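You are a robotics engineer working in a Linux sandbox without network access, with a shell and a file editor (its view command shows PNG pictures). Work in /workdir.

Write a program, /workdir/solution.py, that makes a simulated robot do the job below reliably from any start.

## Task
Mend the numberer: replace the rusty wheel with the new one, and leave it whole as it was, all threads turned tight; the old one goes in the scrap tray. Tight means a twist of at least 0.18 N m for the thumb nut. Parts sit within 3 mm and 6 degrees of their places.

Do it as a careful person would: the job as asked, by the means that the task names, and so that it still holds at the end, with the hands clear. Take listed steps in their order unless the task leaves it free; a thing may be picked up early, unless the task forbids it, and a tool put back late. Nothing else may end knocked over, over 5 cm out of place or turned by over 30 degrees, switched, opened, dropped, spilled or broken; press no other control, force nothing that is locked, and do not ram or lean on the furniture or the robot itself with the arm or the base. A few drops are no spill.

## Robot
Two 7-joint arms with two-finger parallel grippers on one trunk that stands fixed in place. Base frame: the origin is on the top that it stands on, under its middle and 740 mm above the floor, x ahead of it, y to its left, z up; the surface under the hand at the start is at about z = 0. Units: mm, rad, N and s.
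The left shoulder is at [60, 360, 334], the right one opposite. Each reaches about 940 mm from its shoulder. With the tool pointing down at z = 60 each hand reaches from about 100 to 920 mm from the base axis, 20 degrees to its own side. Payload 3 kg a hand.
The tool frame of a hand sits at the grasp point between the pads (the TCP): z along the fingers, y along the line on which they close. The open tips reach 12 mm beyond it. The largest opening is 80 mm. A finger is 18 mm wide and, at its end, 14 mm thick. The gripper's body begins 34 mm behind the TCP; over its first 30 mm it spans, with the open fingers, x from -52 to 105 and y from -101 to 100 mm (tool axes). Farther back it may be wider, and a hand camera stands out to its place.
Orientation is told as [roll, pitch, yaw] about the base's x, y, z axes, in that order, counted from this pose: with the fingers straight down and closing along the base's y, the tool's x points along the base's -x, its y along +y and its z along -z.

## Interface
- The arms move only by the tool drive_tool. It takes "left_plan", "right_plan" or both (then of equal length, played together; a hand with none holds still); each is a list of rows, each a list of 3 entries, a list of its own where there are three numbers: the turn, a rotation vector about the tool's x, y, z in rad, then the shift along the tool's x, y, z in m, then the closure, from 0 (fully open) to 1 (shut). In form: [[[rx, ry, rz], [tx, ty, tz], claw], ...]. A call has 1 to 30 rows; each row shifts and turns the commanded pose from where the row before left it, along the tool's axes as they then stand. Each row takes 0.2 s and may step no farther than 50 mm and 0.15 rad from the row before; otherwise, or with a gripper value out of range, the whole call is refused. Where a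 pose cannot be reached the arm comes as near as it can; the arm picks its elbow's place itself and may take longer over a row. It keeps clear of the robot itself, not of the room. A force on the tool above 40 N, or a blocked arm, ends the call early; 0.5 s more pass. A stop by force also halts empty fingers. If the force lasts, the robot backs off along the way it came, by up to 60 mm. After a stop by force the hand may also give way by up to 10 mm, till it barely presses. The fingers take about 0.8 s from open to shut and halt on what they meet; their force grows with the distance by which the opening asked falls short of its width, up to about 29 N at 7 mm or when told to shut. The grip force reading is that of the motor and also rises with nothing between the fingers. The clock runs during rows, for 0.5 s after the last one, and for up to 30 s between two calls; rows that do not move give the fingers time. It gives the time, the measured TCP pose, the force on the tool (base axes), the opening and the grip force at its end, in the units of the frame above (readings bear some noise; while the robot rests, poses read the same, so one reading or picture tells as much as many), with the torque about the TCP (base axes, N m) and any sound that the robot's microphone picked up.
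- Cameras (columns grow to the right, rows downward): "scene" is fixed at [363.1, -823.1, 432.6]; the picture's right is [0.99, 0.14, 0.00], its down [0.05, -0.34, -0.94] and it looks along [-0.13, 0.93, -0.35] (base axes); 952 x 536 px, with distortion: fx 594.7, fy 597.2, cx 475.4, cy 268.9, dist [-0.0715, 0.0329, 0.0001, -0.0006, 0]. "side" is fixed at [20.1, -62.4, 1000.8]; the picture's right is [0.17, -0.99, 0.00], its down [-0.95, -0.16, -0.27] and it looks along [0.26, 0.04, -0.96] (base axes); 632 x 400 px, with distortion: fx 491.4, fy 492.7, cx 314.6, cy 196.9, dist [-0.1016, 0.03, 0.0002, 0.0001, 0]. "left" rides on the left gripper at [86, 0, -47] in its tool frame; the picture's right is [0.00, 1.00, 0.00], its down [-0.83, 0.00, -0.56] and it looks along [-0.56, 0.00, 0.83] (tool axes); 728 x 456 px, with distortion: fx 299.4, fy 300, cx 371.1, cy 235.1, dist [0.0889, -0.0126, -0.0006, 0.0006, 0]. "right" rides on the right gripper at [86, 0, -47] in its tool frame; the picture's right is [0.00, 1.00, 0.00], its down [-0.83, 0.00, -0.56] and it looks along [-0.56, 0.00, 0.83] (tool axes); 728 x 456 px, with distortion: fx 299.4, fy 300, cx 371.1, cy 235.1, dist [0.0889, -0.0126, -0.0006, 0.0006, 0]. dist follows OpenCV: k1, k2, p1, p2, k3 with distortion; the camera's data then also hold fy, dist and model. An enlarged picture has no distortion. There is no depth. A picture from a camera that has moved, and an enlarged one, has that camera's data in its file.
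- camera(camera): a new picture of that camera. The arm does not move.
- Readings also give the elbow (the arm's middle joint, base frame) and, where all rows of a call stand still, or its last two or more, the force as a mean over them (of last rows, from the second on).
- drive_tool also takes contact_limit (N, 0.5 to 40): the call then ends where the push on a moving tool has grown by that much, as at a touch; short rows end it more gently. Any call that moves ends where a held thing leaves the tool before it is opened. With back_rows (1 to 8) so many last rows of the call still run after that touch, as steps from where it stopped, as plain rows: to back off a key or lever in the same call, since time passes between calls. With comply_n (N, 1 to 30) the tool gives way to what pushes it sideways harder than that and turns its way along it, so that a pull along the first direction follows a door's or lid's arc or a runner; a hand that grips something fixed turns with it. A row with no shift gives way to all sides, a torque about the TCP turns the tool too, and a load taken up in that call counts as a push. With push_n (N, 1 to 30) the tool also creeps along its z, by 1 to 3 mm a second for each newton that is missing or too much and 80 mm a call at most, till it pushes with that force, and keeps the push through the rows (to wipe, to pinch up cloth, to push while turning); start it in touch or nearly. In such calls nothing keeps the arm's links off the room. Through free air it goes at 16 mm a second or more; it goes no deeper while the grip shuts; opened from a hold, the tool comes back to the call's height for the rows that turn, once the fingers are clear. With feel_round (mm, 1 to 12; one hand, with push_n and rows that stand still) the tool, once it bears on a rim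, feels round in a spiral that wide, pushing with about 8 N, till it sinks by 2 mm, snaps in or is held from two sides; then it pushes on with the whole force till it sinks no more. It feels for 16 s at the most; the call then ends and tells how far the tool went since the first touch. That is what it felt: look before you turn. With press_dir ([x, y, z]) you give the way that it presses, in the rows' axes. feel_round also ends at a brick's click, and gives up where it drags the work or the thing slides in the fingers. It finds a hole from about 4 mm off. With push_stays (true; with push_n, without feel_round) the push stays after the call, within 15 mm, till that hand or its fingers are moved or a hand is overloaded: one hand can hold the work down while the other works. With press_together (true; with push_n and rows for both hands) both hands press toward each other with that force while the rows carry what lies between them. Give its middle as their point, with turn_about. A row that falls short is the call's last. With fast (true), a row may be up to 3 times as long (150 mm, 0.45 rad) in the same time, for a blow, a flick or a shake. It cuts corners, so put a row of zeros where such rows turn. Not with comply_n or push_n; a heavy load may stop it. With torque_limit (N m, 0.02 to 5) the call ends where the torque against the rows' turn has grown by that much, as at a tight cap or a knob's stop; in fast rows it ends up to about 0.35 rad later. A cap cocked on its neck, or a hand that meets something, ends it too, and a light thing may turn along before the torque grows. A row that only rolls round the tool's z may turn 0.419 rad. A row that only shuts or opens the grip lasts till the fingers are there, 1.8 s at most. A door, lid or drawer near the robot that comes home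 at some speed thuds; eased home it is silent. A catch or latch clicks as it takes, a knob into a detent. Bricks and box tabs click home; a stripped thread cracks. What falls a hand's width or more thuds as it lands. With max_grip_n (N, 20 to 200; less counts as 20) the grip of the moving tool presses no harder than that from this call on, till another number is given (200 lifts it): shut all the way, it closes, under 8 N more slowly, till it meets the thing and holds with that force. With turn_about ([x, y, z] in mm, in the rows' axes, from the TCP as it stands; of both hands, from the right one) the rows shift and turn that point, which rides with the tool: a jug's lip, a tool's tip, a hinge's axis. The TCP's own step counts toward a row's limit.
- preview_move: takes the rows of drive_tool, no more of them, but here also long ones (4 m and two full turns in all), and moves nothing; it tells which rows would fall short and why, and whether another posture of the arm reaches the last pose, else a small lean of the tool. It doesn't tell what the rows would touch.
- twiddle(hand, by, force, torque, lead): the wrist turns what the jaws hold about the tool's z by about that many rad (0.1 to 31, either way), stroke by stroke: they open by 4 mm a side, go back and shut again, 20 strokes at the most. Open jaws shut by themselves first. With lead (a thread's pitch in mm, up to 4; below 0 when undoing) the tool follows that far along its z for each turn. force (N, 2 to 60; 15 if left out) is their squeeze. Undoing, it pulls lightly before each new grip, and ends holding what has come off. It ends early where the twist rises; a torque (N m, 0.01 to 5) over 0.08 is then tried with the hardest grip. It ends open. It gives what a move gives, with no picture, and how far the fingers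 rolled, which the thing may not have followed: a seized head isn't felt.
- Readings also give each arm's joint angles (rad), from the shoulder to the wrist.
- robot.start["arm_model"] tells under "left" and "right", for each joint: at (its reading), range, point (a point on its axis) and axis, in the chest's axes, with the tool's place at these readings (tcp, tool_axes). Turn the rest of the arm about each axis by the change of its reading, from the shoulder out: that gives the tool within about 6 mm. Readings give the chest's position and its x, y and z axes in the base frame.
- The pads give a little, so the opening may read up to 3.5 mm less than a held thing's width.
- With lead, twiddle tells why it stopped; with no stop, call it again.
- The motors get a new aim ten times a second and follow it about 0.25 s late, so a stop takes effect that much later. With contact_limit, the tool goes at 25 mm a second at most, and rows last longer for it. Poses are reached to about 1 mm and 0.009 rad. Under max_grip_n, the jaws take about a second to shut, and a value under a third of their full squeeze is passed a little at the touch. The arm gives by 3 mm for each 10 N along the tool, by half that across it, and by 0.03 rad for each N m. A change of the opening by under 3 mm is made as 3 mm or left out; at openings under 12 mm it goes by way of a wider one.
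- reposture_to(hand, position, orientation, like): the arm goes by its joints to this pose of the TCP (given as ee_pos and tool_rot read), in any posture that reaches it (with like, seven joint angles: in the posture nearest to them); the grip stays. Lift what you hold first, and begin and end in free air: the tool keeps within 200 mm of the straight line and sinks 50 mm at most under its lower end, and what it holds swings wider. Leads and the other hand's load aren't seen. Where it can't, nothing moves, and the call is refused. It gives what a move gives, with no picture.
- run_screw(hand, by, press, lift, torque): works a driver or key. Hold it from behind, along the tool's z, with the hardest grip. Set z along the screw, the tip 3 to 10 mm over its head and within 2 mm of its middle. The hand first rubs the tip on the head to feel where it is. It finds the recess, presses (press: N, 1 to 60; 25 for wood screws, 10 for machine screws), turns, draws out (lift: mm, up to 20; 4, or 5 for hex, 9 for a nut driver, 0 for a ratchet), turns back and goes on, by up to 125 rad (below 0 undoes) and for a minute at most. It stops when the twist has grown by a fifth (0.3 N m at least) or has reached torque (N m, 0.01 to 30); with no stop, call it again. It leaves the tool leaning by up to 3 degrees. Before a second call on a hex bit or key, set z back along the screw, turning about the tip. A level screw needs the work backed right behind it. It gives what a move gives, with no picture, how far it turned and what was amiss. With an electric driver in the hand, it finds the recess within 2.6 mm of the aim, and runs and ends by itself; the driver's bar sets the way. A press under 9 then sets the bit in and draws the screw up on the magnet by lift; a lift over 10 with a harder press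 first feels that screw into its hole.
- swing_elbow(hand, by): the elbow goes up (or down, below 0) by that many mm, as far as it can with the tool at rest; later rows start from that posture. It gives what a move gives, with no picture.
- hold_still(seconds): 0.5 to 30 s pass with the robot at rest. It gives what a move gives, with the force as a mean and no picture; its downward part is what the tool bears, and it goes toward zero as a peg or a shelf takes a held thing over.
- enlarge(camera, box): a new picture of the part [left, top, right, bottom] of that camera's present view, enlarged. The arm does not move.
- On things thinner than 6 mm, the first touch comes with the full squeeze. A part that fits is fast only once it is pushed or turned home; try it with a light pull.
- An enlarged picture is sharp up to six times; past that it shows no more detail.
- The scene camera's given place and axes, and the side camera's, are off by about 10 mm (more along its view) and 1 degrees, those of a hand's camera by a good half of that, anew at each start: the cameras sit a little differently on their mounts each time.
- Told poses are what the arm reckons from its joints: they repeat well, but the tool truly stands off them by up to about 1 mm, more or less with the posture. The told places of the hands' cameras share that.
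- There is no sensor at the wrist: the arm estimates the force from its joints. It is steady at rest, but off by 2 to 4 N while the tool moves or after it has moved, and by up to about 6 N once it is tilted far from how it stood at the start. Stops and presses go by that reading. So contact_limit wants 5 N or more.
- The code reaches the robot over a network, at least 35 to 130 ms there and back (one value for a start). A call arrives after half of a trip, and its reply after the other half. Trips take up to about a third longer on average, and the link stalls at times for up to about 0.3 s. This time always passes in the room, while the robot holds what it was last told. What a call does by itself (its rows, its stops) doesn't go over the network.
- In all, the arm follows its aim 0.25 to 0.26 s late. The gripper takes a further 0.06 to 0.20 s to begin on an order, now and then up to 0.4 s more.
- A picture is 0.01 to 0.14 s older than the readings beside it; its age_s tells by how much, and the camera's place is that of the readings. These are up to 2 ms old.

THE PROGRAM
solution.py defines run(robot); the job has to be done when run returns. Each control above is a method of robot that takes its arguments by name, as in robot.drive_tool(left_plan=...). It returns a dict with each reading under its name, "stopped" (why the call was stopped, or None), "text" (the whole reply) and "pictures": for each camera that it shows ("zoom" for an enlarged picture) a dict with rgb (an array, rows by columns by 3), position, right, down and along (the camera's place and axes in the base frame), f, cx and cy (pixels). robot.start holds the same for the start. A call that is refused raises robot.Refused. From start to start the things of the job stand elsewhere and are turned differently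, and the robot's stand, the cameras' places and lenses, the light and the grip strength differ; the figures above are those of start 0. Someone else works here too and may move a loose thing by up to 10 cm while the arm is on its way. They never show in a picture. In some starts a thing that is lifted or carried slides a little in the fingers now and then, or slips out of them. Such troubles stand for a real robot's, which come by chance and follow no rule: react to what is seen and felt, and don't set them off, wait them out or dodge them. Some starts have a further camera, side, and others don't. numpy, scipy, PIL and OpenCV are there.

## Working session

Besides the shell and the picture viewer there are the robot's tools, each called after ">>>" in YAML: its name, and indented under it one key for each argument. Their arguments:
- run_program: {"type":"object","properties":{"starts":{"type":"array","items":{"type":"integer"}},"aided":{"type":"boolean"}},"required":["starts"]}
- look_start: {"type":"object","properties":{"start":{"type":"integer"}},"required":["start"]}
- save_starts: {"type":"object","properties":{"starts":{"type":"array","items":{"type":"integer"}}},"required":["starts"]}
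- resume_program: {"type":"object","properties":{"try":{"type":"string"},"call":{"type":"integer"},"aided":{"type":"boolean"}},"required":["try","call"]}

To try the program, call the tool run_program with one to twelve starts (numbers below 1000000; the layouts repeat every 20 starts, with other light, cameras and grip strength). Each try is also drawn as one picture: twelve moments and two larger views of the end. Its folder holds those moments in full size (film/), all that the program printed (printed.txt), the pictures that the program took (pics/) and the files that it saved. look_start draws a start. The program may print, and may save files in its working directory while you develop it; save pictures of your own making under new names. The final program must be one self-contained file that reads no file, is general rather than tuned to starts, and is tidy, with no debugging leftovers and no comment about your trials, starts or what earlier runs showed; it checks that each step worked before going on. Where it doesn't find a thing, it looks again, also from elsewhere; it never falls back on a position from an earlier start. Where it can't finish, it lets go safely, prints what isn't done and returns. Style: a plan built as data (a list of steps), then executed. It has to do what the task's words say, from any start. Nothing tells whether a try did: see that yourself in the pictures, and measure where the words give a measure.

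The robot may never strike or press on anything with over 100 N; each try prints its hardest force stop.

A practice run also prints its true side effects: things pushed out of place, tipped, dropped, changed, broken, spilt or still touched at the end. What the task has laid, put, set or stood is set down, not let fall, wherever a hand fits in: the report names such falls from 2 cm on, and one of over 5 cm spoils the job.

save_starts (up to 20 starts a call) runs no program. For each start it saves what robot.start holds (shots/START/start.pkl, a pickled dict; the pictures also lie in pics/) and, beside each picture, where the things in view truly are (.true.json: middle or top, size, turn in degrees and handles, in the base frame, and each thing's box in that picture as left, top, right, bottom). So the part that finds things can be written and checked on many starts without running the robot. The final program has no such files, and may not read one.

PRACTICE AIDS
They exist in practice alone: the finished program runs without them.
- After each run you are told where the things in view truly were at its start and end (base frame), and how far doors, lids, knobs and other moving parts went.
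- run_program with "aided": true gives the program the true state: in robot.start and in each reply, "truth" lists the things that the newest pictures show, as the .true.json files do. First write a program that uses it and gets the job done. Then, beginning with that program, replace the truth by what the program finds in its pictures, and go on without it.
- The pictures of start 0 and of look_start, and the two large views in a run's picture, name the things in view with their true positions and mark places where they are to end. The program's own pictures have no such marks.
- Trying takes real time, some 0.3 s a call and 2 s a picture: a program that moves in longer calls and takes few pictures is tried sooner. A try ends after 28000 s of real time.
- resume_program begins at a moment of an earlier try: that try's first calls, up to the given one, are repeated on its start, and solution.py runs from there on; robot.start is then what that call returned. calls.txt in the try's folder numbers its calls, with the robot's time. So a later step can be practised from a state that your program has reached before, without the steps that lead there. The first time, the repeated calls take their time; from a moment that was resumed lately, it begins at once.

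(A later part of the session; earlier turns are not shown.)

```bash
cd /workdir/dev; cat src/c_room.py src/d_vision.py
```

```text
# ---------------------------------------------------------------- shapes

def polygon(radius, corners, turn=0.0):
    angles = turn + np.arange(corners) * TURN / corners
    return radius * np.c_[np.cos(angles), np.sin(angles)]


def rectangle(x0, x1, y0, y1):
    return np.array([[x0, y0], [x1, y0], [x1, y1], [x0, y1]], float)


class Solid:
    """A convex prism with circles (x, radius, z) on its top and on its underside."""

    def __init__(self, outline, low, high, top=(), under=(), creases=False, spacing=2.0):
        sides = np.roll(outline, -1, 0) - outline
        lengths = np.linalg.norm(sides, axis=1)
        along = np.c_[sides / lengths[:, None], 0 * lengths]
        outward = np.cross(along, [0, 0, 1])
        self.normals = np.vstack([[0, 0, -1], [0, 0, 1], outward])
        self.offsets = np.r_[-low, high, (outward[:, :2] * outline).sum(1)]
        self.creases = creases

        def spread(length):
            n = max(1, round(length / spacing))
            return (np.arange(n) + 0.5) / n

        edges = []                   # point, direction, the two faces that meet there
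        for i, (corner, side) in enumerate(zip(outline, sides)):
            for face, z in enumerate((low, high)):
                edges += [[*(corner + t * side), z, *along[i], face, i + 2] for t in spread(lengths[i])]
            before = (i - 1) % len(outline)
            edges += [[*corner, low + t * (high - low), 0, 0, 1, before + 2, i + 2] for t in spread(high - low)]
        for face, circles in enumerate((under, top)):
            for x, r, z in circles:
                edges += [[x + r * math.cos(a), r * math.sin(a), z, -math.sin(a), math.cos(a), 0, face, -1]
                          for a in TURN * spread(1.5 * TURN * r)]
        edges = np.array(edges)
        self.points, self.tangents, self.faces = edges[:, :3], edges[:, 3:6], edges[:, 6:].astype(int)

    def mirrored(self, height):
        """The solid as it stands when its part, of that height, lies on its back."""
        other, down = copy.copy(self), [1, 1, -1]
        other.points, other.tangents = self.points * down + [0, 0, height], self.tangents * down
        other.normals, other.offsets = self.normals * down, self.offsets - self.normals[:, 2] * height
        return other

    def edges(self, eye):
        facing = np.r_[self.normals @ eye > self.offsets, False][self.faces]
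        shown = facing.any(1) if self.creases else facing[:, 0] != facing[:, 1]
        return self.points[shown], self.tangents[shown]

    def hides(self, points, eye):
        room = self.offsets - points @ self.normals.T
        rate = (eye - points) @ self.normals.T
        share = room / np.where(np.abs(rate) < 1e-9, 1e-9, rate)
        enter = np.where(rate < 0, share, 0).max(1)
        leave = np.where(rate >= 0, share, 1).min(1)
        return (leave - np.maximum(enter, 0)) * np.linalg.norm(eye - points, axis=1) > 0.5


def block(low, high, margin=0.0):
    """A box that serves only to hide what lies behind it."""
    (x0, y0, z0), (x1, y1, z1) = np.subtract(low, margin), np.add(high, margin)
    return Solid(rectangle(x0, x1, y0, y1), z0, z1, spacing=1000)


def box_points(low, high, spacing=12):
    """Points on the faces of a box."""
    axes = [np.linspace(a, b, 1 + math.ceil((b - a) / spacing)) for a, b in zip(low, high)]
    grid = np.stack(np.meshgrid(*axes), -1).reshape(-1, 3)
    return grid[((grid == low) | (grid == high)).any(1)]


def box_distance(place, low, high, points):
    m = matrix(place)
    local = m[:3, :3].T @ (points - m[:3, 3]).T
    outside = np.maximum(np.c_[list(low)] - local, local - np.c_[list(high)])
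    return np.sqrt((np.maximum(outside, 0) ** 2).sum(0)) + np.minimum(outside.max(0), 0)


# ---------------------------------------------------------------- the parts and the room

WHEEL_COUNT = 5
WHEEL_HEIGHT = 12.0
BASE_TOP = 17.5
STACK_FOOT = 30.0
BRIDGE_SEAT = 91.0
NUT_SEAT = 100.0
THREAD_START = 108.6                 # where the nut rests before it is turned
STUD_TIP = 111.0
POST = 46.0                          # from the spindle to the bridge's other support
PITCH = 1.25
TRAY_FLOOR = 4.0
LEAFLET_SLOPE = math.pi / 3
LEAFLET_SIZE = (310.0, 424.0)
LEAN = 0.66                          # lets the palm pass beside the stud


def grip(yaw, lean=0.0, x=0.0, z=0.0):
    """The hand's pose in a part's frame, with the finger tips just above z."""
    height = z + 1.8 + 12 * math.cos(lean) + 7.9 * abs(math.sin(lean))
    return chain(pose(x, yaw=yaw), pose(4.5 * lean, z=height, lean=lean))


@dataclass(eq=False)
class Kind:
    shape: list
    low: tuple                       # corners of the bounding box
    high: tuple
    yaws: np.ndarray                 # the turns in which it looks different
    width: float                     # between the pads
    opening: float
    grips: list
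    seat_grips: list                 # those that suit the work on the spindle

    @property
    def middle(self):
        return np.add(self.low, self.high) / 2

    def lying(self, overturned):
        return [solid.mirrored(self.high[2]) for solid in self.shape] if overturned else self.shape


LEANS = (0.0, 0.2, 0.35, 0.5, LEAN, -0.25)
BRIDGE_OUTLINE = rectangle(-17.9, 59.8, -14.9, 14.9)
NUT_OUTLINE = polygon(14.95, 24)
WHEEL = Kind([Solid(polygon(24.0, 10, FLAT / 2), 0.4, 8.45,
                    top=[(0, 11.0, 12.0), (0, 6.4, 12.0)], under=[(0, 11.0, 0.0), (0, 6.4, 0.0)])],
             (-24, -24, 0), (24, 24, 12), np.arange(4) * FLAT / 4, 44.6, 58,
             [grip((k + 0.5) * FLAT, lean) for lean in LEANS for k in range(10)], [grip(1.5 * FLAT, LEAN)])
BRIDGE = Kind([Solid(BRIDGE_OUTLINE, 0, 9, creases=True,
                     top=[(0, 4.5, 9.0), (POST, 4.5, 9.0)], under=[(0, 4.5, 0.0), (POST, 4.5, 0.0)])],
              (-18, -15, 0), (60, 15, 9), np.arange(36) * math.pi / 36, 29.6, 44,
              [grip(yaw, lean, x) for lean in LEANS for x in (21, 4, 38) for yaw in (0, math.pi)], [grip(0, x=21)])
NUT = Kind([Solid(NUT_OUTLINE, 6.3, 15.8, top=[(0, 13.7, 17.0), (0, 4.3, 17.0)]),
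            Solid(polygon(9.0, 20), 0, 6.3, under=[(0, 4.3, 0.0)])],
           (-15, -15, 0), (15, 15, 17), np.zeros(1), 28.8, 44,
           [grip(k * TURN / 12, lean, z=4) for lean in LEANS for k in range(12)],
           [grip(k * TURN / 12, z=4) for k in range(12)])
BASE_SHAPE = [Solid(rectangle(-39.7, 74.7, -49.7, 49.7), 3.7, BASE_TOP, spacing=4)]
NUMBERER_SHAPE = BASE_SHAPE + [Solid(BRIDGE_OUTLINE, BRIDGE_SEAT, NUT_SEAT),
                               Solid(NUT_OUTLINE, NUT_SEAT + 6.3, NUT_SEAT + 15.8)]
TRAY_SHAPE = [Solid(rectangle(-68.5, 68.5, -53.5, 53.5), 0, 32, spacing=6)]


@dataclass(eq=False)
class Part:
    name: str
    kind: Kind
    seat: np.ndarray                 # its place in the numberer's frame
    state: str = "seated"            # seated, askew (on the spindle), held, loose, lost or scrapped
    pose: np.ndarray = None          # in the base frame, when last seen
    held: np.ndarray = None          # in the hand's frame
    rusty: bool = False
    unread: bool = False             # it is not known which digit faces where
    overturned: bool = False         # it lies on its back; its frame is then on its top

    @property
    def shape(self):
        return self.kind.lying(self.overturned)

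    @property
    def good_grips(self):
        """The grips that suit its next step: leaning for the tray, upright to read it or turn it over."""
        if self.rusty or self.unread or self.overturned:
            return [g for g in self.kind.grips if abs(g[4] - LEAN * self.rusty) < 0.1]
        return self.kind.seat_grips

    def turned(self, place, angle):
        """That pose, turned about the upright line through the part's middle."""
        middle = carry(place, self.kind.middle)
        return chain(pose(*middle, yaw=angle), place - pose(*middle), place[5])


FIXTURES = [((-90, -60, 0), (90, 60, 110)), ((-25, -25, 0), (25, 25, 900)),          # the trunk
            *(((-100, y - 80, 0), (130, y + 80, 140)) for y in (-360, 360)),         # the arms' feet
            *(((0, y - 58, 0), (118, y + 58, 400)) for y in (-360, 360))]
HAND_BODY = np.vstack([box_points(*corners) for corners in (
    ((-19, -101, 34), (19, 101, 50), 12),        # palm
    ((-27, -102, 50), (27, 102, 105), 20),
    ((28, -17, 34), (52, 17, 82), 12),           # block opposite the camera
    ((-101, -20, 40), (-80, 20, 60), 12),        # camera
    ((-110, -20, 60), (-72, 20, 85), 14),
    ((-72, -8, 62), (-27, 8, 95), 14),
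    ((-70, -70, 105), (70, 70, 165), 30),        # wrist
    ((-45, -45, 190), (45, 45, 290), 45))])


def finger_boxes(opening):
    return [((-half, y, low), (half, y + thick, high))
            for half, thick, low, high in ((9, 14, -12, 10), (11, 26, 10, 34))
            for y in (opening / 2, -opening / 2 - thick)]


def hand_points(opening, load=None):
    points = [HAND_BODY] + [box_points(low, high, 9) for low, high in finger_boxes(opening)]
    if load:
        points.append(carry(load.held, box_points(load.kind.low, load.kind.high)))
    return np.vstack(points)


class Room:
    """Where things stand, and how much room that leaves the hand."""

    def __init__(self, parts):
        self.parts = parts
        self.numberer = self.tray = self.leaflet = None

    def home(self, part):
        return chain(self.numberer, part.seat)

    def place_numberer(self, place):
        self.numberer = place
        for part in self.parts:
            if part.state == "seated":
                part.pose = None if place is None else self.home(part)

    def boxes(self, without=(), floor=0.0):
        """What stands higher than the floor, each as (place, low corner, high corner)."""
        boxes = [(p.pose, p.kind.low, p.kind.high) for p in self.parts
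                 if p.state not in ("held", "lost") and p.pose is not None and p not in without]
        if self.numberer is not None:
            boxes += [(self.numberer, (-40, -68, 0), (75, 68, 5)),
                      (self.numberer, (-40, -50, 0), (75, 50, BASE_TOP)),
                      (self.numberer, (-26, -26, 0), (58, 26, STACK_FOOT)),
                      (self.numberer, (-6, -6, 0), (6, 6, STUD_TIP)),
                      (self.numberer, (POST - 6, -6, 0), (POST + 6, 6, 103))]
        if self.tray is not None and "tray" not in without:
            boxes += [(self.tray, (-70, y - 3, 0), (70, y + 3, 32)) for y in (-52, 52)]
            boxes += [(self.tray, (x - 3, -55, 0), (x + 3, 55, 32)) for x in (-67, 67)]
            boxes.append((self.tray, (-70, -55, 0), (70, 55, TRAY_FLOOR)))
        boxes = [(place, low, high) for place, low, high in boxes if place[2] + high[2] > floor + 1]
        if self.leaflet is not None:
            boxes.append(self.leaflet)
        return boxes + [(pose(), *corners) for corners in (*FIXTURES, *self.walls())]

    def walls(self):
        """What stands round the bench: ahead behind the leaflet, and at both ends."""
        ahead = 630 if self.leaflet is None else max(630, self.leaflet[0][0] + 200)
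        left, right = (500, -575) if self.numberer is None else self.numberer[1] + [575, -600]
        return [((ahead, -900, 0), (990, 900, 900)),
                ((-300, left, 0), (990, 900, 900)), ((-300, -900, 0), (990, right, 900))]

    def clearance(self, points, without=(), floor=0.0):
        """The distance from each of the points to the nearest thing in the room."""
        return np.min([box_distance(*box, points) for box in self.boxes(without, floor)], axis=0)

    def room_along(self, way, body, without=(), floor=0.0):
        return float(self.clearance(np.vstack([carry(p, body) for p in way]), without, floor).min())


# ---------------------------------------------------------------- pictures

TABLE_CELL = 3
TABLE = np.stack(np.meshgrid(np.arange(90.0, 700, TABLE_CELL), np.arange(-480.0, 480, TABLE_CELL), 6.0), -1)[:, :, 0]


class View:
    """An undistorted picture of the hand's camera, with the hand as it stood."""

    def __init__(self, picture, hand_pose, width, mount):
        self.picture, self.rgb = picture, picture["rgb"]
        self.told = np.column_stack([picture[axis] for axis in ("right", "down", "along")])
        self.told_position = np.array(picture["position"], float)
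        self.f, self.centre = picture["f"], np.array([picture["cx"], picture["cy"]])
        self.size = np.array(self.rgb.shape[1::-1])
        self.mount = mount           # shift (mm) and turn (mrad) of the camera from its told place
        self.hand_pose, self.width = hand_pose, width
        self.fingers = ([block(low, high, 2) for low, high in finger_boxes(width)], hand_pose)
        self.smooth = cv2.GaussianBlur(16 * np.sqrt(self.rgb.astype(np.float32) + 8), (0, 0), 1.0)
        gx, gy = (cv2.Sobel(self.smooth, -1, *order, scale=1 / 8) for order in ((1, 0), (0, 1)))
        xx, yy, xy = ((a * b).mean(2) for a, b in ((gx, gx), (gy, gy), (gx, gy)))
        self.grain = np.dstack([xx - yy, 2 * xy]) / (xx + yy + 2.0 ** 2)[..., None]
        self.busy = (xx + yy) / (xx + yy + 4.0 ** 2)

    def silhouette(self, mask):
        """The same view, showing nothing but the mask."""
        rgb = np.dstack([mask.astype(np.uint8) * 200] * 3)
        return View({**self.picture, "rgb": rgb}, self.hand_pose, self.width, self.mount)

    def camera(self, mount=None):
        mount = self.mount if mount is None else mount
        return (self.told_position + self.told @ mount[:3],
                self.told @ Rotation.from_rotvec(mount[3:] / 1000).as_matrix())

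    @property
    def eye(self):
        return self.camera()[0]

    def project(self, points, mount=None):
        eye, axes = self.camera(mount)
        local = (np.asarray(points, float) - eye) @ axes
        return self.centre + self.f * local[..., :2] / np.maximum(local[..., 2:], 1)

    def rays(self, pixels):
        flat = (np.asarray(pixels, float) - self.centre) / self.f
        return np.concatenate([flat, np.ones_like(flat[..., :1])], -1) @ self.camera()[1].T

    def scale(self, point):
        """Pixels per mm at that point."""
        return self.f / ((point - self.eye) @ self.camera()[1][:, 2])

    def shows(self, points, others=()):
        """Which points lie in the picture, hidden neither by the fingers nor by the others."""
        pixels = self.project(points)
        shown = ((pixels > 3) & (pixels < self.size - 4)).all(1)
        for shape, place in (self.fingers, *others):
            back = inverse(place)
            local, eye = carry(back, points), carry(back, self.eye)
            for solid in shape:
                shown &= ~solid.hides(local, eye)
        return shown

    def edges(self, shape, place, others=()):
        """The points and directions of the shape's edges that show, in the shape's frame."""
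        eye = carry(inverse(place), self.eye)
        points, tangents = map(np.vstack, zip(*(solid.edges(eye) for solid in shape)))
        shown = self.shows(carry(place, points), [*others, (shape, place)] if shape[1:] else others)
        return points[shown], tangents[shown]

    def trace(self, place, points, tangents):
        """Those edges in the picture: pixels and unit normals."""
        pixels = self.project(carry(place, points))
        along = self.project(carry(place, points + 0.1 * tangents)) - pixels
        along /= np.linalg.norm(along, axis=1, keepdims=True) + 1e-9
        return pixels, along[:, ::-1] * [1, -1]

    def nearest_edges(self, pixels, normals, reach):
        """Where the picture has an edge within reach along each normal, and whether it has one."""
        steps = np.arange(-reach - 1, reach + 2.0)
        across = normals[:, ::-1] * [1, -1]
        profile = np.mean([sample(self.smooth, (pixels + s * across)[:, None] + steps[:, None] * normals[:, None])
                           for s in (-2, 0, 2)], 0)
        slope = np.linalg.norm(profile[:, 2:] - profile[:, :-2], axis=-1)
        steps = steps[1:-1]
        peak = np.zeros_like(slope, bool)
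        peak[:, 1:-1] = (slope[:, 1:-1] >= slope[:, :-2]) & (slope[:, 1:-1] > slope[:, 2:])
        best = (peak * np.sqrt(slope) * np.exp(-0.7 * (steps / reach) ** 2)).argmax(1).clip(1, len(steps) - 2)
        rows = np.arange(len(best))
        a, b, c = (slope[rows, best + k] for k in (-1, 0, 1))
        offset = steps[best] + np.clip((a - c) / np.minimum(2 * (a - 2 * b + c), -1e-6), -1, 1)
        return pixels + offset[:, None] * normals, peak[rows, best] & (b > 5)

    def agreement(self, shape, place, others=()):
        """For each edge point that shows, how well (up to 1) the picture has such an edge."""
        pixels, normals = self.trace(place, *self.edges(shape, place, others))
        if not len(pixels):
            return np.zeros(0)
        found, there = self.nearest_edges(pixels, normals, 3)
        return there * (sample(self.grain, found) * doubled(normals)).sum(1).clip(0)

    def slide(self, shape, place, radius, others=()):
        """Shift the shape in its own plane by up to radius, to where it fits best: (score, new place)."""
        points, tangents = self.edges(shape, place, others)
        if len(points) < 12:
            return 0.0, place
        pixels, normals = self.trace(place, points, tangents)
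        middle = carry(place, points.mean(0))
        shrink = min(1.0, 1.6 / self.scale(middle))
        reach = int(radius * self.scale(middle) * shrink) + 1
        field = cv2.resize(self.grain, None, fx=shrink, fy=shrink, interpolation=cv2.INTER_AREA)
        field = np.pad(cv2.GaussianBlur(field, (0, 0), 0.8), ((reach + 1,) * 2, (reach + 1,) * 2, (0, 0)))
        scores = np.zeros((2 * reach + 1,) * 2)
        for (u, v), way in zip(((pixels + 0.5) * shrink).astype(int) + 1, doubled(normals)):
            scores += field[v:v + 2 * reach + 1, u:u + 2 * reach + 1] @ way
        v, u = np.unravel_index(scores.argmax(), scores.shape)
        ray, up = self.rays(self.project(middle) + (np.array([u, v]) - reach) / shrink), matrix(place)[:3, 2]
        moved = self.eye + ray * ((middle - self.eye) @ up) / min(ray @ up, -1e-3)
        return scores.max() / len(points), place + pose(*(moved - middle))

    def match(self, shape, guesses, radius, spread, others=()):
        """The shape's best pose near any of the guesses, and the share of its edges seen there."""
        _, place = max((self.slide(shape, guess, radius, others) for guess in guesses), key=lambda fit: fit[0])
        extent = np.ptp(np.vstack([solid.points for solid in shape]), axis=0).max() * self.scale(place[:3])
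        reaches = np.rint(np.geomspace(np.clip(0.04 * extent, 5, 16), 3, 5))
        place = settle(place, spread, lambda x: [(self, self.mount, shape, x, others)], [*reaches, 3])
        agreement = self.agreement(shape, place, others)
        unhidden = sum(len(solid.edges(carry(inverse(place), self.eye))[0]) for solid in shape)
        return place, agreement.sum() / max(len(agreement), 0.45 * unhidden)

    def peaks(self, weights, size, others):
        """Places on the table, best first, where the picture's weights are high over size (mm)."""
        open_table = self.shows(TABLE.reshape(-1, 3), others).reshape(TABLE.shape[:2])
        level = sample(weights.astype(np.float32), self.project(TABLE))[..., 0] * open_table
        level = cv2.GaussianBlur(level, (0, 0), size / 3 / TABLE_CELL)
        top = (level == cv2.dilate(level, np.ones((size // TABLE_CELL,) * 2))) & (level > 0.1)
        return [pose(*TABLE[top][i, :2]) for i in np.argsort(-level[top])]

    def colours(self, points):
        return sample(self.rgb, self.project(points)).astype(float)


def sample(image, pixels):
    flat = pixels.reshape(-1, 1, 2).astype(np.float32)
    values = np.vstack([cv2.remap(image, flat[i:i + 30000], None, cv2.INTER_LINEAR, borderMode=cv2.BORDER_REPLICATE)
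                        for i in range(0, len(flat), 30000)])
    return values.reshape(*pixels.shape[:-1], -1)


def doubled(normals):
    """Directions by twice their angle, so that opposite ones are the same."""
    return np.c_[normals[:, 0] ** 2 - normals[:, 1] ** 2, 2 * normals[:, 0] * normals[:, 1]]


def settle(x, spread, sightings, reaches):
    """Fit the numbers x, known to about spread, so that shapes lie on the edges in pictures.

    sightings(x) lists (view, mount, shape, place, others). The search along the edges narrows
    through reaches, in pixels.
    """
    first, x, spread = np.array(x, float), np.array(x, float), np.array(spread, float)
    for reach in reaches:
        matches = []
        for view, mount, shape, place, others in sightings(x):
            view.mount = mount
            points, tangents = view.edges(shape, place, others)
            pixels, normals = view.trace(place, points, tangents)
            found, there = view.nearest_edges(pixels, normals, reach) if len(points) else (pixels, [])
            matches.append((points[there], found[there], normals[there]))

        def misses(x):
            return np.concatenate([
                ((view.project(carry(place, points), mount) - found) * normals).sum(1)
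                for (view, mount, _, place, _), (points, found, normals) in zip(sightings(x), matches)])

        miss = misses(x)
        slopes = np.column_stack([(misses(x + 1e-3 * row) - miss) / 1e-3 for row in np.diag(spread)])
        step = np.zeros(len(x))
        for _ in range(8):
            weights = 0.25 / (1 + ((miss + slopes @ step) / max(0.8, reach / 4)) ** 2)
            step = np.linalg.solve(slopes.T @ (slopes * weights[:, None]) + np.eye(len(x)),
                                   -slopes.T @ (weights * miss) - (x - first) / spread)
        x += step * spread
    return x
```

```bash
cd /workdir/dev; cat src/d_eyes.py
```

```text
# ---------------------------------------------------------------- digits

def arc(y, radius, start=0, end=360, tall=1.0):
    angles = np.radians(np.linspace(start, end, 18))
    return list(zip(radius * np.cos(angles), y + tall * radius * np.sin(angles)))


def drawn(stroke):
    """A digit's stroke (mm) as a picture with 4 pixels to the mm."""
    picture = np.zeros((96, 56), np.uint8)
    cv2.polylines(picture, [np.rint(np.multiply(stroke, 8) + (27.5, 47.5)).astype(np.int32)], False, 255, 11)
    return cv2.GaussianBlur(cv2.resize(picture.astype(np.float32), (28, 48), interpolation=cv2.INTER_AREA), (0, 0), 1)


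NINE = arc(1.9, 2.55, -20, 340) + [(0.9, -2.6), (-1.7, -4.8)]
DIGITS = [drawn(stroke) for stroke in (
    arc(0, 2.5, tall=1.75),
    [(-1.7, 2.7), (0.2, 4.7), (0.2, -4.5)],
    arc(2.3, 2.35, 170, -40) + [(-2.6, -4.5), (2.6, -4.5)],
    arc(2.25, 2.2, 150, -90) + arc(-2.2, 2.45, 90, -155),
    [(1.2, -4.5), (1.2, 4.7), (-2.8, -1.8), (2.6, -1.8)],
    [(2.2, 4.2), (-1.9, 4.2)] + arc(-2, 2.55, 135, -150),
    np.negative(NINE),
    [(-2.5, 4.4), (2.5, 4.4), (-0.8, -4.5)],
    arc(2.3, 2.1, -90, 270) + arc(-2.15, 2.45, 90, 450),
    NINE)]
FACE = np.stack(np.meshgrid(23.0, np.arange(-6.625, 6.7, 0.25), np.arange(0.525, 8.3, 0.25)), -1)[:, 0]


def facing_flats(view, place, others):
    """The flats of a wheel that show well: number, how squarely they are seen, and their picture."""
    for k in range(10):
        points = carry(place, carry(pose(yaw=k * FLAT), FACE))
        sight = view.eye - points.mean((0, 1))
        square = sight @ matrix(chain(place, pose(yaw=k * FLAT)))[:3, 0] / np.linalg.norm(sight)
        if square > 0.42 and view.shows(points[4::9, 4::8].reshape(-1, 3), others).all():
            yield k, square, view.colours(points)


def digit_shift(flats):
    """By how many digits the flats' print is ahead of their numbers, or None if that is unclear."""
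    scores, weight = np.zeros(10), 1e-6
    for k, square, picture in flats:
        grey = np.sqrt(picture.mean(-1)).astype(np.float32)
        scores += square * np.roll([cv2.matchTemplate(grey, d, cv2.TM_CCOEFF_NORMED).max() for d in DIGITS], -k)
        weight += square
    second, best = np.sort(scores)[-2:] / weight
    return int(scores.argmax()) if best > 0.4 and best > second + 0.1 else None


def rustiness(colours):
    red, _, blue = np.median(colours.reshape(-1, 3), 0)
    return math.log((red + 2) / (blue + 2))


# ---------------------------------------------------------------- finding things

SURE = 0.52                          # the share of a shape's edges that has to show
LEVEL = (4, 4, 0.4, 0.003, 0.003, 0.2)           # how far a fit may change a pose
SEATED = (1.5, 1.5, 1.5, 0.003, 0.003, 0.2)
FREE = (4, 4, 4, 0.1, 0.1, 0.2)
MOUNT_SPREAD = (6, 6, 6, 10, 10, 10)


def crossings(a, b):
    """The points that both views show, placed where their rays cross."""
    sift = cv2.SIFT_create(contrastThreshold=0.02)
    (keys_a, marks_a), (keys_b, marks_b) = (
        sift.detectAndCompute(cv2.cvtColor(view.rgb, cv2.COLOR_RGB2GRAY), None) for view in (a, b))
    pairs = cv2.BFMatcher(crossCheck=True).match(marks_a, marks_b)
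    u, v = a.rays([keys_a[p.queryIdx].pt for p in pairs]), b.rays([keys_b[p.trainIdx].pt for p in pairs])
    normal = np.cross(u, v)
    size = np.linalg.norm(normal, axis=1) + 1e-9
    depth = (np.cross(b.eye - a.eye, v) * normal).sum(1) / size ** 2
    return (a.eye + u * depth[:, None])[(np.abs(normal @ (b.eye - a.eye)) < 4 * size) & (depth > 150)]


def is_red(view):
    return view.rgb[..., 0] > 1.7 * view.rgb[..., 1] + 8


class Eyes:
    """Finds things with the camera on the hand."""

    def __init__(self, hand, room):
        self.hand, self.room = hand, room
        self.mount, self.rust_limit = np.zeros(6), None
        picture = hand.robot.start["pictures"][hand.side]
        self.lens, self.bulge = View(picture, hand.pose, hand.width, self.mount), picture["dist"][0]

    def view(self, point=None, half=0.0):
        """A new picture: all of it, or enlarged to reach half (mm) from the point."""
        lens = self.lens
        middle = reach = lens.size / 2
        if point is not None:
            twin = carry(chain(lens.hand_pose, inverse(self.hand.pose)), point)
            flat = (lens.project(twin, self.mount) - lens.centre) / lens.f
            reach = reach * np.clip(half * lens.scale(twin) / reach[1], 0.17, 1)
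            middle = np.clip(lens.centre + lens.f * flat * (1 + self.bulge * flat @ flat), reach, lens.size - reach)
        box = [int(v) for v in (*(middle - reach), *(middle + reach))]
        picture = self.hand.robot.enlarge(camera=self.hand.side, box=box)["pictures"]["zoom"]
        return View(picture, self.hand.pose, self.hand.width, self.mount)

    def covers(self, without=(), margin=0.0):
        """All that can stand between the camera and a thing."""
        boxes, load = self.room.boxes(without), self.hand.load
        if load and load not in without:
            boxes.append((chain(self.hand.pose, load.held), load.kind.low, load.kind.high))
        return [([block(low, high, margin)], place) for place, low, high in boxes]

    def find_leaflet(self, a, b):
        """The leaflet's box, from the print that lies on a slope; its unseen ends count in full."""
        a.mount = b.mount = self.mount
        points = crossings(a, b)
        points = points[(points[:, 2] > 15) & (points[:, 2] < 290)]
        page = points[:0]
        for yaw in np.arange(-1.3, 1.3, 0.015):
            foot = points @ [math.cos(yaw), math.sin(yaw), -1 / math.tan(LEAFLET_SLOPE)]
            page = max([page, *(points[np.abs(foot - f) < 4] for f in foot)], key=len)
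        if len(page) < 20:
            return None
        normal = np.linalg.svd(page - page.mean(0), full_matrices=False)[2][2]
        turn = pose(yaw=math.atan(normal[1] / normal[0]))
        ahead, across, up = carry(inverse(turn), page).T
        foot = np.median(ahead - up / math.tan(LEAFLET_SLOPE))
        (length, width), (right, left) = LEAFLET_SIZE, np.sort(across)[[1, -2]]
        return (chain(turn, pose(foot, lean=-LEAFLET_SLOPE)), (-8, left - width, -400), (length, right + width, 0))

    def find_numberer(self, view):
        covers, ring = self.covers(), np.c_[polygon(9, 12), np.zeros(12)]
        for peak in view.peaks(view.busy * ~is_red(view), 100, self.covers(margin=20))[:3]:
            close = self.view(peak[:3], 120)
            place, _ = close.match(NUMBERER_SHAPE, [chain(peak + pose(yaw=yaw), pose(-17))
                                                    for yaw in np.arange(0, TURN, 0.12)], 35, LEVEL, covers)
            for guess in (place, chain(place, pose(38, yaw=math.pi))):
                place, share = close.match(NUMBERER_SHAPE, [guess], 30, LEVEL, covers)
                nut, bridge = (np.median(close.colours(carry(place, ring + at))[:, 0])
                               for at in ((0, 0, NUT_SEAT + 16), (POST, 0, NUT_SEAT)))
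                if share > SURE and nut < 0.8 * bridge:
                    return at_height(place, 0) * [1, 1, 1, 0, 0, 1]
        return None

    def find_tray(self, view):
        covers, red = self.covers(["tray"]), is_red(view)
        for peak in view.peaks(red, 100, covers)[:1]:
            guesses = [peak + pose(yaw=yaw) for yaw in np.arange(0, math.pi, 0.1)]
            place, share = view.silhouette(red).match(TRAY_SHAPE, guesses, 35, LEVEL, covers)
            if share > SURE:
                return at_height(place, 0)
        return None

    def calibrate(self, views):
        """Fit the camera's mount and the numberer's place to views of it from all round."""
        rough, middle = self.room.numberer, (21, 0, NUT_SEAT)
        tower = [block((-25, -25, STACK_FOOT), (25, 25, 117)), block((0, -15, BRIDGE_SEAT), (60, 15, NUT_SEAT))]
        spread = np.r_[MOUNT_SPREAD, 10, 10, 0.5, 0.05, [0.25] * 3 * len(views)]

        def sightings(x):
            for view, wobble in zip(views, x[10:].reshape(-1, 3)):
                view.mount, numberer = x[:6], rough + pose(*(x[6:9] + wobble), yaw=x[9])
                nut = (NUT.shape, raised(numberer, NUT_SEAT))
                yield view, x[:6], BRIDGE.shape, raised(numberer, BRIDGE_SEAT), [nut]
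                yield view, x[:6], *nut, []
                yield view, x[:6], BASE_SHAPE, numberer, [(tower, numberer)]

        def slides(x):
            return [view.slide(shape, place, 36, others)
                    for view, _, shape, place, others in sightings(x) if shape is BRIDGE.shape]

        def misses(y, first, seen):
            point = carry(rough + pose(*y[6:]), middle)
            return np.concatenate([(y - first) / spread[:8]] + [
                (view.project(point, y[:6]) - pixel) / (0.7 * view.scale(point)) for view, pixel in zip(views, seen)])

        x = np.zeros(len(spread))
        along = np.eye(len(x))[2]
        for _ in range(2):
            x = max((x + z * along for z in range(-30, 31, 6)), key=lambda x: sum(score for score, _ in slides(x)))
            seen = [view.project(carry(at_height(slid, 0), middle)) for view, (_, slid) in zip(views, slides(x))]
            x[:8] = least_squares(misses, x[:8], loss="soft_l1", args=(x[:8].copy(), seen)).x
        x = settle(x, spread, sightings, (14, 10, 7, 5, 3, 3))
        shares = [view.agreement(*rest).mean() for view, _, *rest in sightings(x) if rest[0] is BRIDGE.shape]
        if min(shares) < 0.45 or np.mean(shares) < SURE:
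            return None
        self.mount = x[:6]
        return at_height(rough + pose(*x[6:8], yaw=x[9]), 0)

    def read_stack(self, views, wheels):
        """Note which of the wheels is rusty and how their digits stand."""
        covers = self.covers(wheels)
        flats = [[flat for view in views for flat in facing_flats(view, wheel.pose, covers)] for wheel in wheels]
        if not all(flats):
            return False
        rust = [rustiness(np.array([picture for _, _, picture in seen])) for seen in flats]
        shift = digit_shift(sum(flats, []))
        second, most = sorted(rust)[-2:]
        if shift is None or most < second + 0.2:
            return False
        self.rust_limit = (most + second) / 2
        for wheel, level in zip(wheels, rust):
            wheel.rusty = level > self.rust_limit
            wheel.seat[5] -= shift * FLAT
        return True

    def close_up(self, part, place, margin):
        return self.view(carry(place, part.kind.middle), 0.4 * (part.kind.high[0] - part.kind.low[0]) + margin + 21)

    def fit(self, view, part, place, turns, radius, spread):
        """The part's pose near that place, turned by any of the turns, and how surely it is there."""
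        kind, covers, overturned = part.kind, self.covers([part], -0.5), part.overturned
        guesses = [part.turned(place, turn) for turn in (turns if kind is not NUT else [0])]
        place, share = view.match(part.shape, guesses, radius, spread, covers)
        if place[2] < STACK_FOOT - 5 and kind is BRIDGE:         # only its holes tell its ends apart
            for _ in range(2):
                other_way = view.match(kind.shape, [part.turned(place, math.pi)], 3, spread, covers)
                place, share = max((place, share), other_way, key=lambda fit: fit[1])
        elif place[2] < STACK_FOOT - 5:
            other_way = view.match(kind.lying(not overturned), guesses, radius, spread, covers)
            if other_way[1] > share + 0.04:
                (place, share), overturned = other_way, not overturned
        face = view.colours(carry(place, np.c_[polygon(12 if kind is NUT else 19, 20), np.full(20, kind.middle[2])]))
        if kind is not BRIDGE and (rustiness(face) > self.rust_limit) != part.rusty:
            share = 0.0
        if share > SURE:
            part.overturned = overturned
        return place, share

    def sight(self, part, place, radius, spread=LEVEL):
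        """The part's pose if it lies about as at that place, or else None."""
        place, share = self.fit(self.close_up(part, place, radius), part, place, np.arange(-4, 5) * 0.04, radius, spread)
        return place if share > SURE else None

    def on_spindle(self, part):
        """The pose of a part that has dropped back onto the spindle, or None."""
        home = self.room.home(part)
        levels = {WHEEL: (home[2], BRIDGE_SEAT - 1), BRIDGE: (home[2], 103), NUT: (home[2], THREAD_START)}[part.kind]
        view = self.close_up(part, at_height(home, levels[1]), 12)
        fits = [self.fit(view, part, at_height(home, z), part.kind.yaws, 4, FREE) for z in levels]
        fits = [(share, place) for place, share in fits
                if share > SURE and apart(place, home) < 5 and place[2] > home[2] - 4]
        return max(fits, key=lambda fit: fit[0])[1] if fits else None

    def search(self, part, view):
        """Look closely at all that the view shows on the table, then on the base and in the tray."""
        room, kind = self.room, part.kind
        places = [(peak, 25) for peak in view.peaks(view.busy, 30, self.covers(margin=6))[:6]]
        places += [(chain(room.numberer, pose(18, z=BASE_TOP)), 60), (raised(room.tray, TRAY_FLOOR), 60)]
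        for middle, radius in places:
            guess = chain(middle, pose(-kind.middle[0]))
            place, share = self.fit(self.close_up(part, guess, radius), part, guess, kind.yaws, radius, LEVEL)
            if share > SURE:
                return at_height(place, guess[2])
        return None

    def in_hand(self, part):
        """See how the part sits in the fingers now, and read its digits if they are unknown."""
        hand, kind, shape = self.hand, part.kind, part.shape
        expected = chain(hand.pose, part.held)
        view = self.view(carry(expected, kind.middle), 46)
        ahead, _, up = carry(part.held, kind.middle) - carry(inverse(hand.pose), view.eye)
        ray = pose(lean=math.atan2(-up, ahead))

        def held(x):
            return chain(pose(*carry(ray, x[:3]), lean=x[3]), part.held)

        slid = chain(inverse(hand.pose), view.slide(shape, expected, 8)[1])
        across = carry(inverse(ray), (slid - part.held)[:3])[2]
        spread = (0.1, 0.3, 3, 0.005) if kind is NUT else (3, 0.5, 3, 0.06)     # the pads hide the nut's width
        x = settle((0, 0, across, 0), spread, lambda x: [(view, self.mount, shape, chain(hand.pose, held(x)), ())],
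                   (14, 10, 7, 5, 3, 3))
        place = chain(hand.pose, held(x))
        agreement = view.agreement(shape, place)
        if agreement.sum() <= SURE * len(agreement):
            return False
        part.held = held(x)
        shift = digit_shift(facing_flats(view, place, ())) if part.unread and not part.overturned else None
        if shift is not None:
            part.held, part.unread = chain(part.held, pose(yaw=-shift * FLAT)), False
        return True
```

```bash
cd /workdir/dev; sed -n 1,300p src/e_job.py
```

```text
# ---------------------------------------------------------------- finding a way

HANDOVER = pose(350, -20, 260, roll=-math.pi / 2, lean=-0.6)     # of the left hand
RESTS = {"left": pose(480, 280, 540), "right": pose(360, -450, 550)}


class Mover(Hand):
    """A hand that finds its way through the room."""

    def __init__(self, robot, side, room):
        super().__init__(robot, side)
        outward = 1 if side == "left" else -1
        self.room = room
        self.mid_yaw = -1.7 * outward                # the middle of the wrist's range
        self.neutral = pose(350, 0, 330, lean=0.3, yaw=-0.8 * outward)
        self.rest = RESTS[side]
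        self.other_hand = carry(RESTS["right" if side == "left" else "left"], [(0, 0, 60), (0, 0, 160), (0, 0, 260)])
        self.other_shoulder = self.arm.points[0] * [1, -1, 1] + [(0, 70, 0), (0, -70, 0), (0, 0, -100), (0, 0, -200)]

    def at(self, place, grip):
        """The hand's pose for a grip, or any other pose, that is given in the frame of a place."""
        return chain(place, grip, self.mid_yaw)

    def in_reach(self, way, margin=0.0):
        """Whether the arm can take all the poses, clear of the room and of the other arm."""
        for p in way:
            joints = self.arm.posture(p, margin)
            if joints is None or any((np.abs(p - bar) < [35, 35, 35, 0.3, 0.3, 0.3]).all() for bar in self.barred):
                return False
            forearm = np.linspace(*self.arm.links(joints)[0][3:5], 7)
            if (self.room.clearance(forearm).min() < 80
                    or np.linalg.norm(self.other_shoulder - forearm[-1], axis=1).min() < 195
                    or np.linalg.norm(self.other_hand - carry(p, (0, 0, 240)), axis=1).min() < 185):
                return False
        return True

    def route(self, goal, need):
        """The poses of a level way from above or below the hand to above or below the goal, or None."""
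        start, body = self.aim, hand_points(self.width, self.load)

        def room(*corners):
            return self.room.room_along(between(corners[0], corners, 15, 0.12), body)

        if not self.in_reach([goal], 0.08) or room(goal) < need:
            return None
        margins = [min(14, room(end) - 2) for end in (start, goal)]
        heights = sorted({start[2], goal[2], 70, 110, 150, 200, 260, 330, 400},
                         key=lambda z: (round(abs(z - start[2]) + abs(z - goal[2])), z if self.load else -z))
        for z in (z for z in heights if z >= min(start[2], goal[2])):
            a, b = at_height(start, z), at_height(goal, z)
            if room(start, a) > margins[0] and room(b, goal) > margins[1] and (
                    z == start[2] or self.in_reach([a])):
                for corners in ([b], [np.r_[at_height(self.neutral, z)[:5], (a[5] + b[5]) / 2], b]):
                    way = between(a, corners, 80, 0.4)
                    if room(a, *corners) > np.clip(margins[1], 9, 14) and self.in_reach(way):
                        return [a, *way]
        return None

    def visits(self, goals, need=20):
        """Go to each of the goals that can be reached, and that leave the hand that much room."""
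        for goal in goals:
            way = self.route(goal, need)
            if way is not None:
                self.move(way[0])
                for p in way[1:]:
                    self.reposture(p)
                self.move(goal)
                yield goal

    def travel(self, *goals, need=2):
        """Go to the first of the goals that can be reached."""
        if next(self.visits(goals, need), None) is None:
            self.barred.clear()
            raise Setback("there is no clear way for the hand")

    def retire(self):
        """Go out of the other hand's way; from the handover, open and draw back first."""
        if np.linalg.norm(self.aim[:3] - HANDOVER[:3]) < 45:
            self.jaws(WHEEL.opening)
            self.move(chain(self.aim, pose(z=50), self.aim[5]), step=12)
        if tilt(self.aim) > 1:
            self.glide(self.rest)
        elif apart(self.aim, self.rest) > 5:
            self.travel(self.rest)

    def best_grip(self, part, place, grips, need, lift=140):
        """The roomiest of the grips in which the arm can lift the part from that place, or None."""
        body, options = hand_points(part.kind.opening), []
        for grip in grips:
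            way = [raised(self.at(place, grip), dz) for dz in (0, 10, 25, 50, 90, 140)]
            room = self.room.room_along(way, body, [part], place[2])
            if room > need and self.in_reach([way[0], raised(way[0], lift)], 0.15):
                options.append((3 * abs(way[0][5] - self.mid_yaw) + 12 * abs(grip[4]) - 3 * min(room, 15), grip))
        return min(options, key=lambda option: option[0])[1] if options else None

    def close_on(self, part, grip):
        self.move(self.at(chain(part.pose, pose(z=20)), grip), step=20)
        if self.touch(self.at(part.pose, grip), 8) > 2.5:
            raise Setback(f"the fingers met something above the {part.name}")
        if abs(self.jaws(0) - part.kind.width) > 2:
            raise Setback(f"the fingers did not close on the {part.name}")
        part.held = inverse(grip)
        part.held[[0, 2]] = chain(inverse(self.pose), part.pose)[[0, 2]]
        part.state, self.load = "held", part

    def unload(self):
        """Count the held part as lost until it has been seen again."""
        part, self.load = self.load, None
        part.pose, part.state = chain(self.pose, part.held), "lost"

    def let_go(self, opening):
        self.unload()
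        self.jaws(opening)
        self.move(raised(self.aim, 35), step=12)

    def set_down(self, place, doubt):
        """Lay the held part on the table, going slowly from doubt (mm) above it."""
        goal = self.at(place, inverse(self.load.held))
        self.travel(raised(goal, 40))
        self.move(raised(goal, doubt), step=15)
        self.lower(goal[2] - 4, 6)
        self.let_go(self.load.kind.opening)


# ---------------------------------------------------------------- the job

TIGHT = 0.3                          # N m asked of the wrist, well over the 0.18 needed
LOOKOUTS = [pose(400, 70, 400, lean=0.4), pose(400, -70, 400, lean=0.4),
            pose(340, -200, 400, lean=0.55), pose(480, -60, 400, lean=0.6),
            pose(480, 90, 400, lean=0.6), pose(340, 180, 400, lean=0.55), pose(250, 0, 400, lean=0.5)]
ROUND_THE_NUMBERER = [pose(z=240, lean=0.6), pose(z=145), pose(-45, 0, 130, lean=-0.2),
                      pose(0, 45, 130, lean=-0.2, yaw=-1.57), pose(z=145, yaw=-1.57), pose(z=145, yaw=-3.14),
                      pose(z=200, lean=0.3, yaw=-3.6), pose(z=150, lean=LEAN, yaw=-2.2)]
PARKING = np.array([(x, y, 5.0) for x in range(160, 600, 25) for y in range(-350, 401, 25)])


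class Job:
    """The steps of the job. Each goes on from the state that it finds, so it can be tried again."""

    def __init__(self, robot):
        self.wheels = [Part(f"wheel {k + 1}", WHEEL, pose(z=STACK_FOOT + k * WHEEL_HEIGHT, yaw=math.pi))
                       for k in range(WHEEL_COUNT)]
        self.bridge = Part("bridge", BRIDGE, pose(z=BRIDGE_SEAT))
        self.nut = Part("thumb nut", NUT, pose(z=NUT_SEAT))
        self.spare = Part("new wheel", WHEEL, None, "lost")
        self.room = Room([*self.wheels, self.bridge, self.nut, self.spare])
        self.hand, self.helper = Mover(robot, "left", self.room), Mover(robot, "right", self.room)
        self.eyes = Eyes(self.hand, self.room)
        self.overview = None
        self.retakes = 0

    # ---- taking and leaving

    def free_place(self, holder):
        """Where to lay a held part: with room round it, and so that a good grip can take it again."""
        room, part = self.room, holder.load
        kind, now = part.kind, [inverse(part.held)]
        gaps = room.clearance(PARKING) - apart(kind.high, kind.middle)
        costs = [apart(point, room.numberer) - 0.8 * min(gap, 80)
                 - 2 * min(apart(point, self.helper.arm.points[0]), 330)
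                 + 3 * max(point[1] - 100, 0) * (holder is self.helper) for point, gap in zip(PARKING, gaps)]
        options = sorted((cost + 25 * abs(turn), gap, *point[:2], turn)
                         for point, gap, cost in zip(PARKING, gaps, costs) for turn in FLAT * np.arange(-4, 6))
        for then, (least_gap, need) in itertools.product((part.good_grips, kind.grips), ((35, 15), (10, 6))):
            for _, _, x, y, turn in (option for option in options if option[1] > least_gap):
                place = chain(pose(x, y, yaw=room.home(part)[5] + turn), pose(-kind.middle[0]))
                if all(hand.best_grip(part, place, grips, need) is not None
                       for hand, grips in ((holder, now), (self.hand, then))):
                    return place
        raise GiveUp("there is no free place on the table")

    def confirm(self, part, place):
        seen = self.eyes.sight(part, place, 10)
        if seen is None:
            part.state = "lost"
            raise Setback(f"the {part.name} is not where it was")
        part.pose, part.state = at_height(seen, place[2]), "loose"

    def way_out(self, part):
        """The pose of shut fingers on top of a hemmed-in part, and the shift that takes it into the open."""
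        hand, kind = self.hand, part.kind
        outline, body = np.vstack([solid.points for solid in part.shape]), hand_points(0)

        def room(way, points):
            return self.room.room_along(way, points, [part], part.pose[2])

        hemmed = min(room([part.pose], outline), 4) - 1
        touches = [hand.at(part.pose, chain(pose(kind.middle[0]), grip(k * TURN / 12, lean, z=kind.high[2] - 1)))
                   for lean in LEANS for k in range(12)]
        touches = [p for p in touches
                   if room([p, raised(p, 25), raised(p, 60)], body) > 3 and hand.in_reach([p, raised(p, 60)], 0.1)]
        for need, length in itertools.product((8, 3), (15, 30, 45, 60, 100)):
            for shift in (pose(*xy) for xy in polygon(length, 16)):
                steps = between(pose(), [shift], 8, 1)
                if room(part.pose + steps, outline) > hemmed:
                    touch = next((p for p in touches
                                  if room(p + steps, body) > 3 and hand.in_reach([p + shift], 0.1)), None)
                    if touch is not None and hand.best_grip(part, part.pose + shift, kind.grips, need, 50) is not None:
                        return touch, shift
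        return None

    def drag(self, part, touch, shift):
        hand = self.hand
        hand.jaws(0)
        hand.travel(raised(touch, 40))
        hand.move(raised(touch, 15))
        hand.lower(touch[2] - 4)
        part.state = "lost"
        hand.press(between(hand.aim, [hand.aim, hand.aim + shift], 5, 1))
        hand.rise(touch[2] + 50)
        self.locate(part)

    def choose_grip(self, part, need):
        """A grip on a loose part with that much room round it, a good one if possible; or None."""
        choices = (self.hand.best_grip(part, part.pose, grips, need, lift)
                   for grips, lift in ((part.good_grips, 140), (part.kind.grips, 140), (part.kind.grips, 50)))
        return next((choice for choice in choices if choice is not None), None)

    def pick(self, part):
        """Pick up a loose part, if need be after dragging it clear."""
        hand = self.hand
        way = self.way_out(part) if self.choose_grip(part, 3) is None else None
        if way is not None:
            self.drag(part, *way)
        chosen = self.choose_grip(part, 3)
        chosen = self.choose_grip(part, -3) if chosen is None else chosen
        if chosen is None:
            part.state = "lost"
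            raise Setback(f"there is no room to take the {part.name}")
        hand.jaws(part.kind.opening)
        hand.travel(raised(hand.at(part.pose, chosen), 35))
        self.confirm(part, part.pose)
        hand.close_on(part, chosen)
        hand.move(raised(hand.aim, 40), step=12)

    def lift_off(self, part):
        hand, grip = self.hand, part.kind.seat_grips[0]
        hover = at_height(hand.at(part.pose, grip), 150)
        hand.jaws(part.kind.opening)
        hand.travel(hover)
        hand.close_on(part, grip)
        if part.kind is NUT:
            part.state, hand.load = "askew", None
            if "come off" not in self.twirl(-31, lead=-PITCH):
                raise Setback("the thumb nut has not come off")
            part.state, hand.load, hand.opening = "held", part, 0
            hand.move(raised(hand.aim, 15), step=5)
            self.unwind(hover)
        else:
            hand.move(raised(hand.aim, STUD_TIP + 4 - part.pose[2]), step=8)
            hand.move(raised(hand.aim, 22))

    def twirl(self, by, **options):
        """Turn the nut until the wrist tells of a stop."""
        stops = (self.hand.twiddle(by=by, force=20, **options) for _ in range(6))
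        return next((stop for stop in stops if stop), "")

    def unwind(self, goal):
        """After turning the nut, lift the hand and bring the arm back to the goal's posture."""
        self.hand.move(at_height(self.hand.aim, 200))
        self.hand.reposture(at_height(goal, 200))

    def take(self, part):
        if part.state in ("seated", "askew"):
            self.lift_off(part)
        elif part.state == "loose":
            self.pick(part)

    def park(self, part):
        doubt = 12 if self.eyes.in_hand(part) else 30
        place = self.free_place(self.hand)
        self.hand.set_down(place, doubt)
        self.confirm(part, place)

    def turn_over(self, part):
        """Pass the held part to the right hand, which takes it from below and lays it down."""
        hand, helper, kind = self.hand, self.helper, part.kind
        hand.travel(HANDOVER)
        self.eyes.in_hand(part)
        grip, across = kind.grips[0], inverse(part.held)[5] + (math.pi / 2 if kind is NUT else 2 * FLAT)
        part.pose = chain(chain(hand.pose, part.held), pose(z=kind.high[2], roll=math.pi, yaw=across + grip[5]))
        helper.jaws(kind.opening)
        helper.travel(helper.at(chain(part.pose, pose(z=70)), grip))
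        helper.close_on(part, grip)
        part.overturned, hand.load = False, None
        self.relieve_helper()
        self.locate(part)

    def relieve_helper(self):
        """Have the right hand lay down what it holds and go out of the way."""
        if self.helper.load:
            self.hand.retire()
            self.helper.set_down(self.free_place(self.helper), 20)
        self.helper.retire()

    def note_on_spindle(self, part, seen):
        """Record a part that has been seen on the spindle, at home or not."""
        home = self.room.home(part)
        turn = {WHEEL: wrap(seen[5] - home[5], FLAT), BRIDGE: wrap(seen[5] - home[5]), NUT: 0.0}[part.kind]
        if abs(seen[2] - home[2]) < 2.5 and abs(turn) < 0.06 and not part.unread:
```

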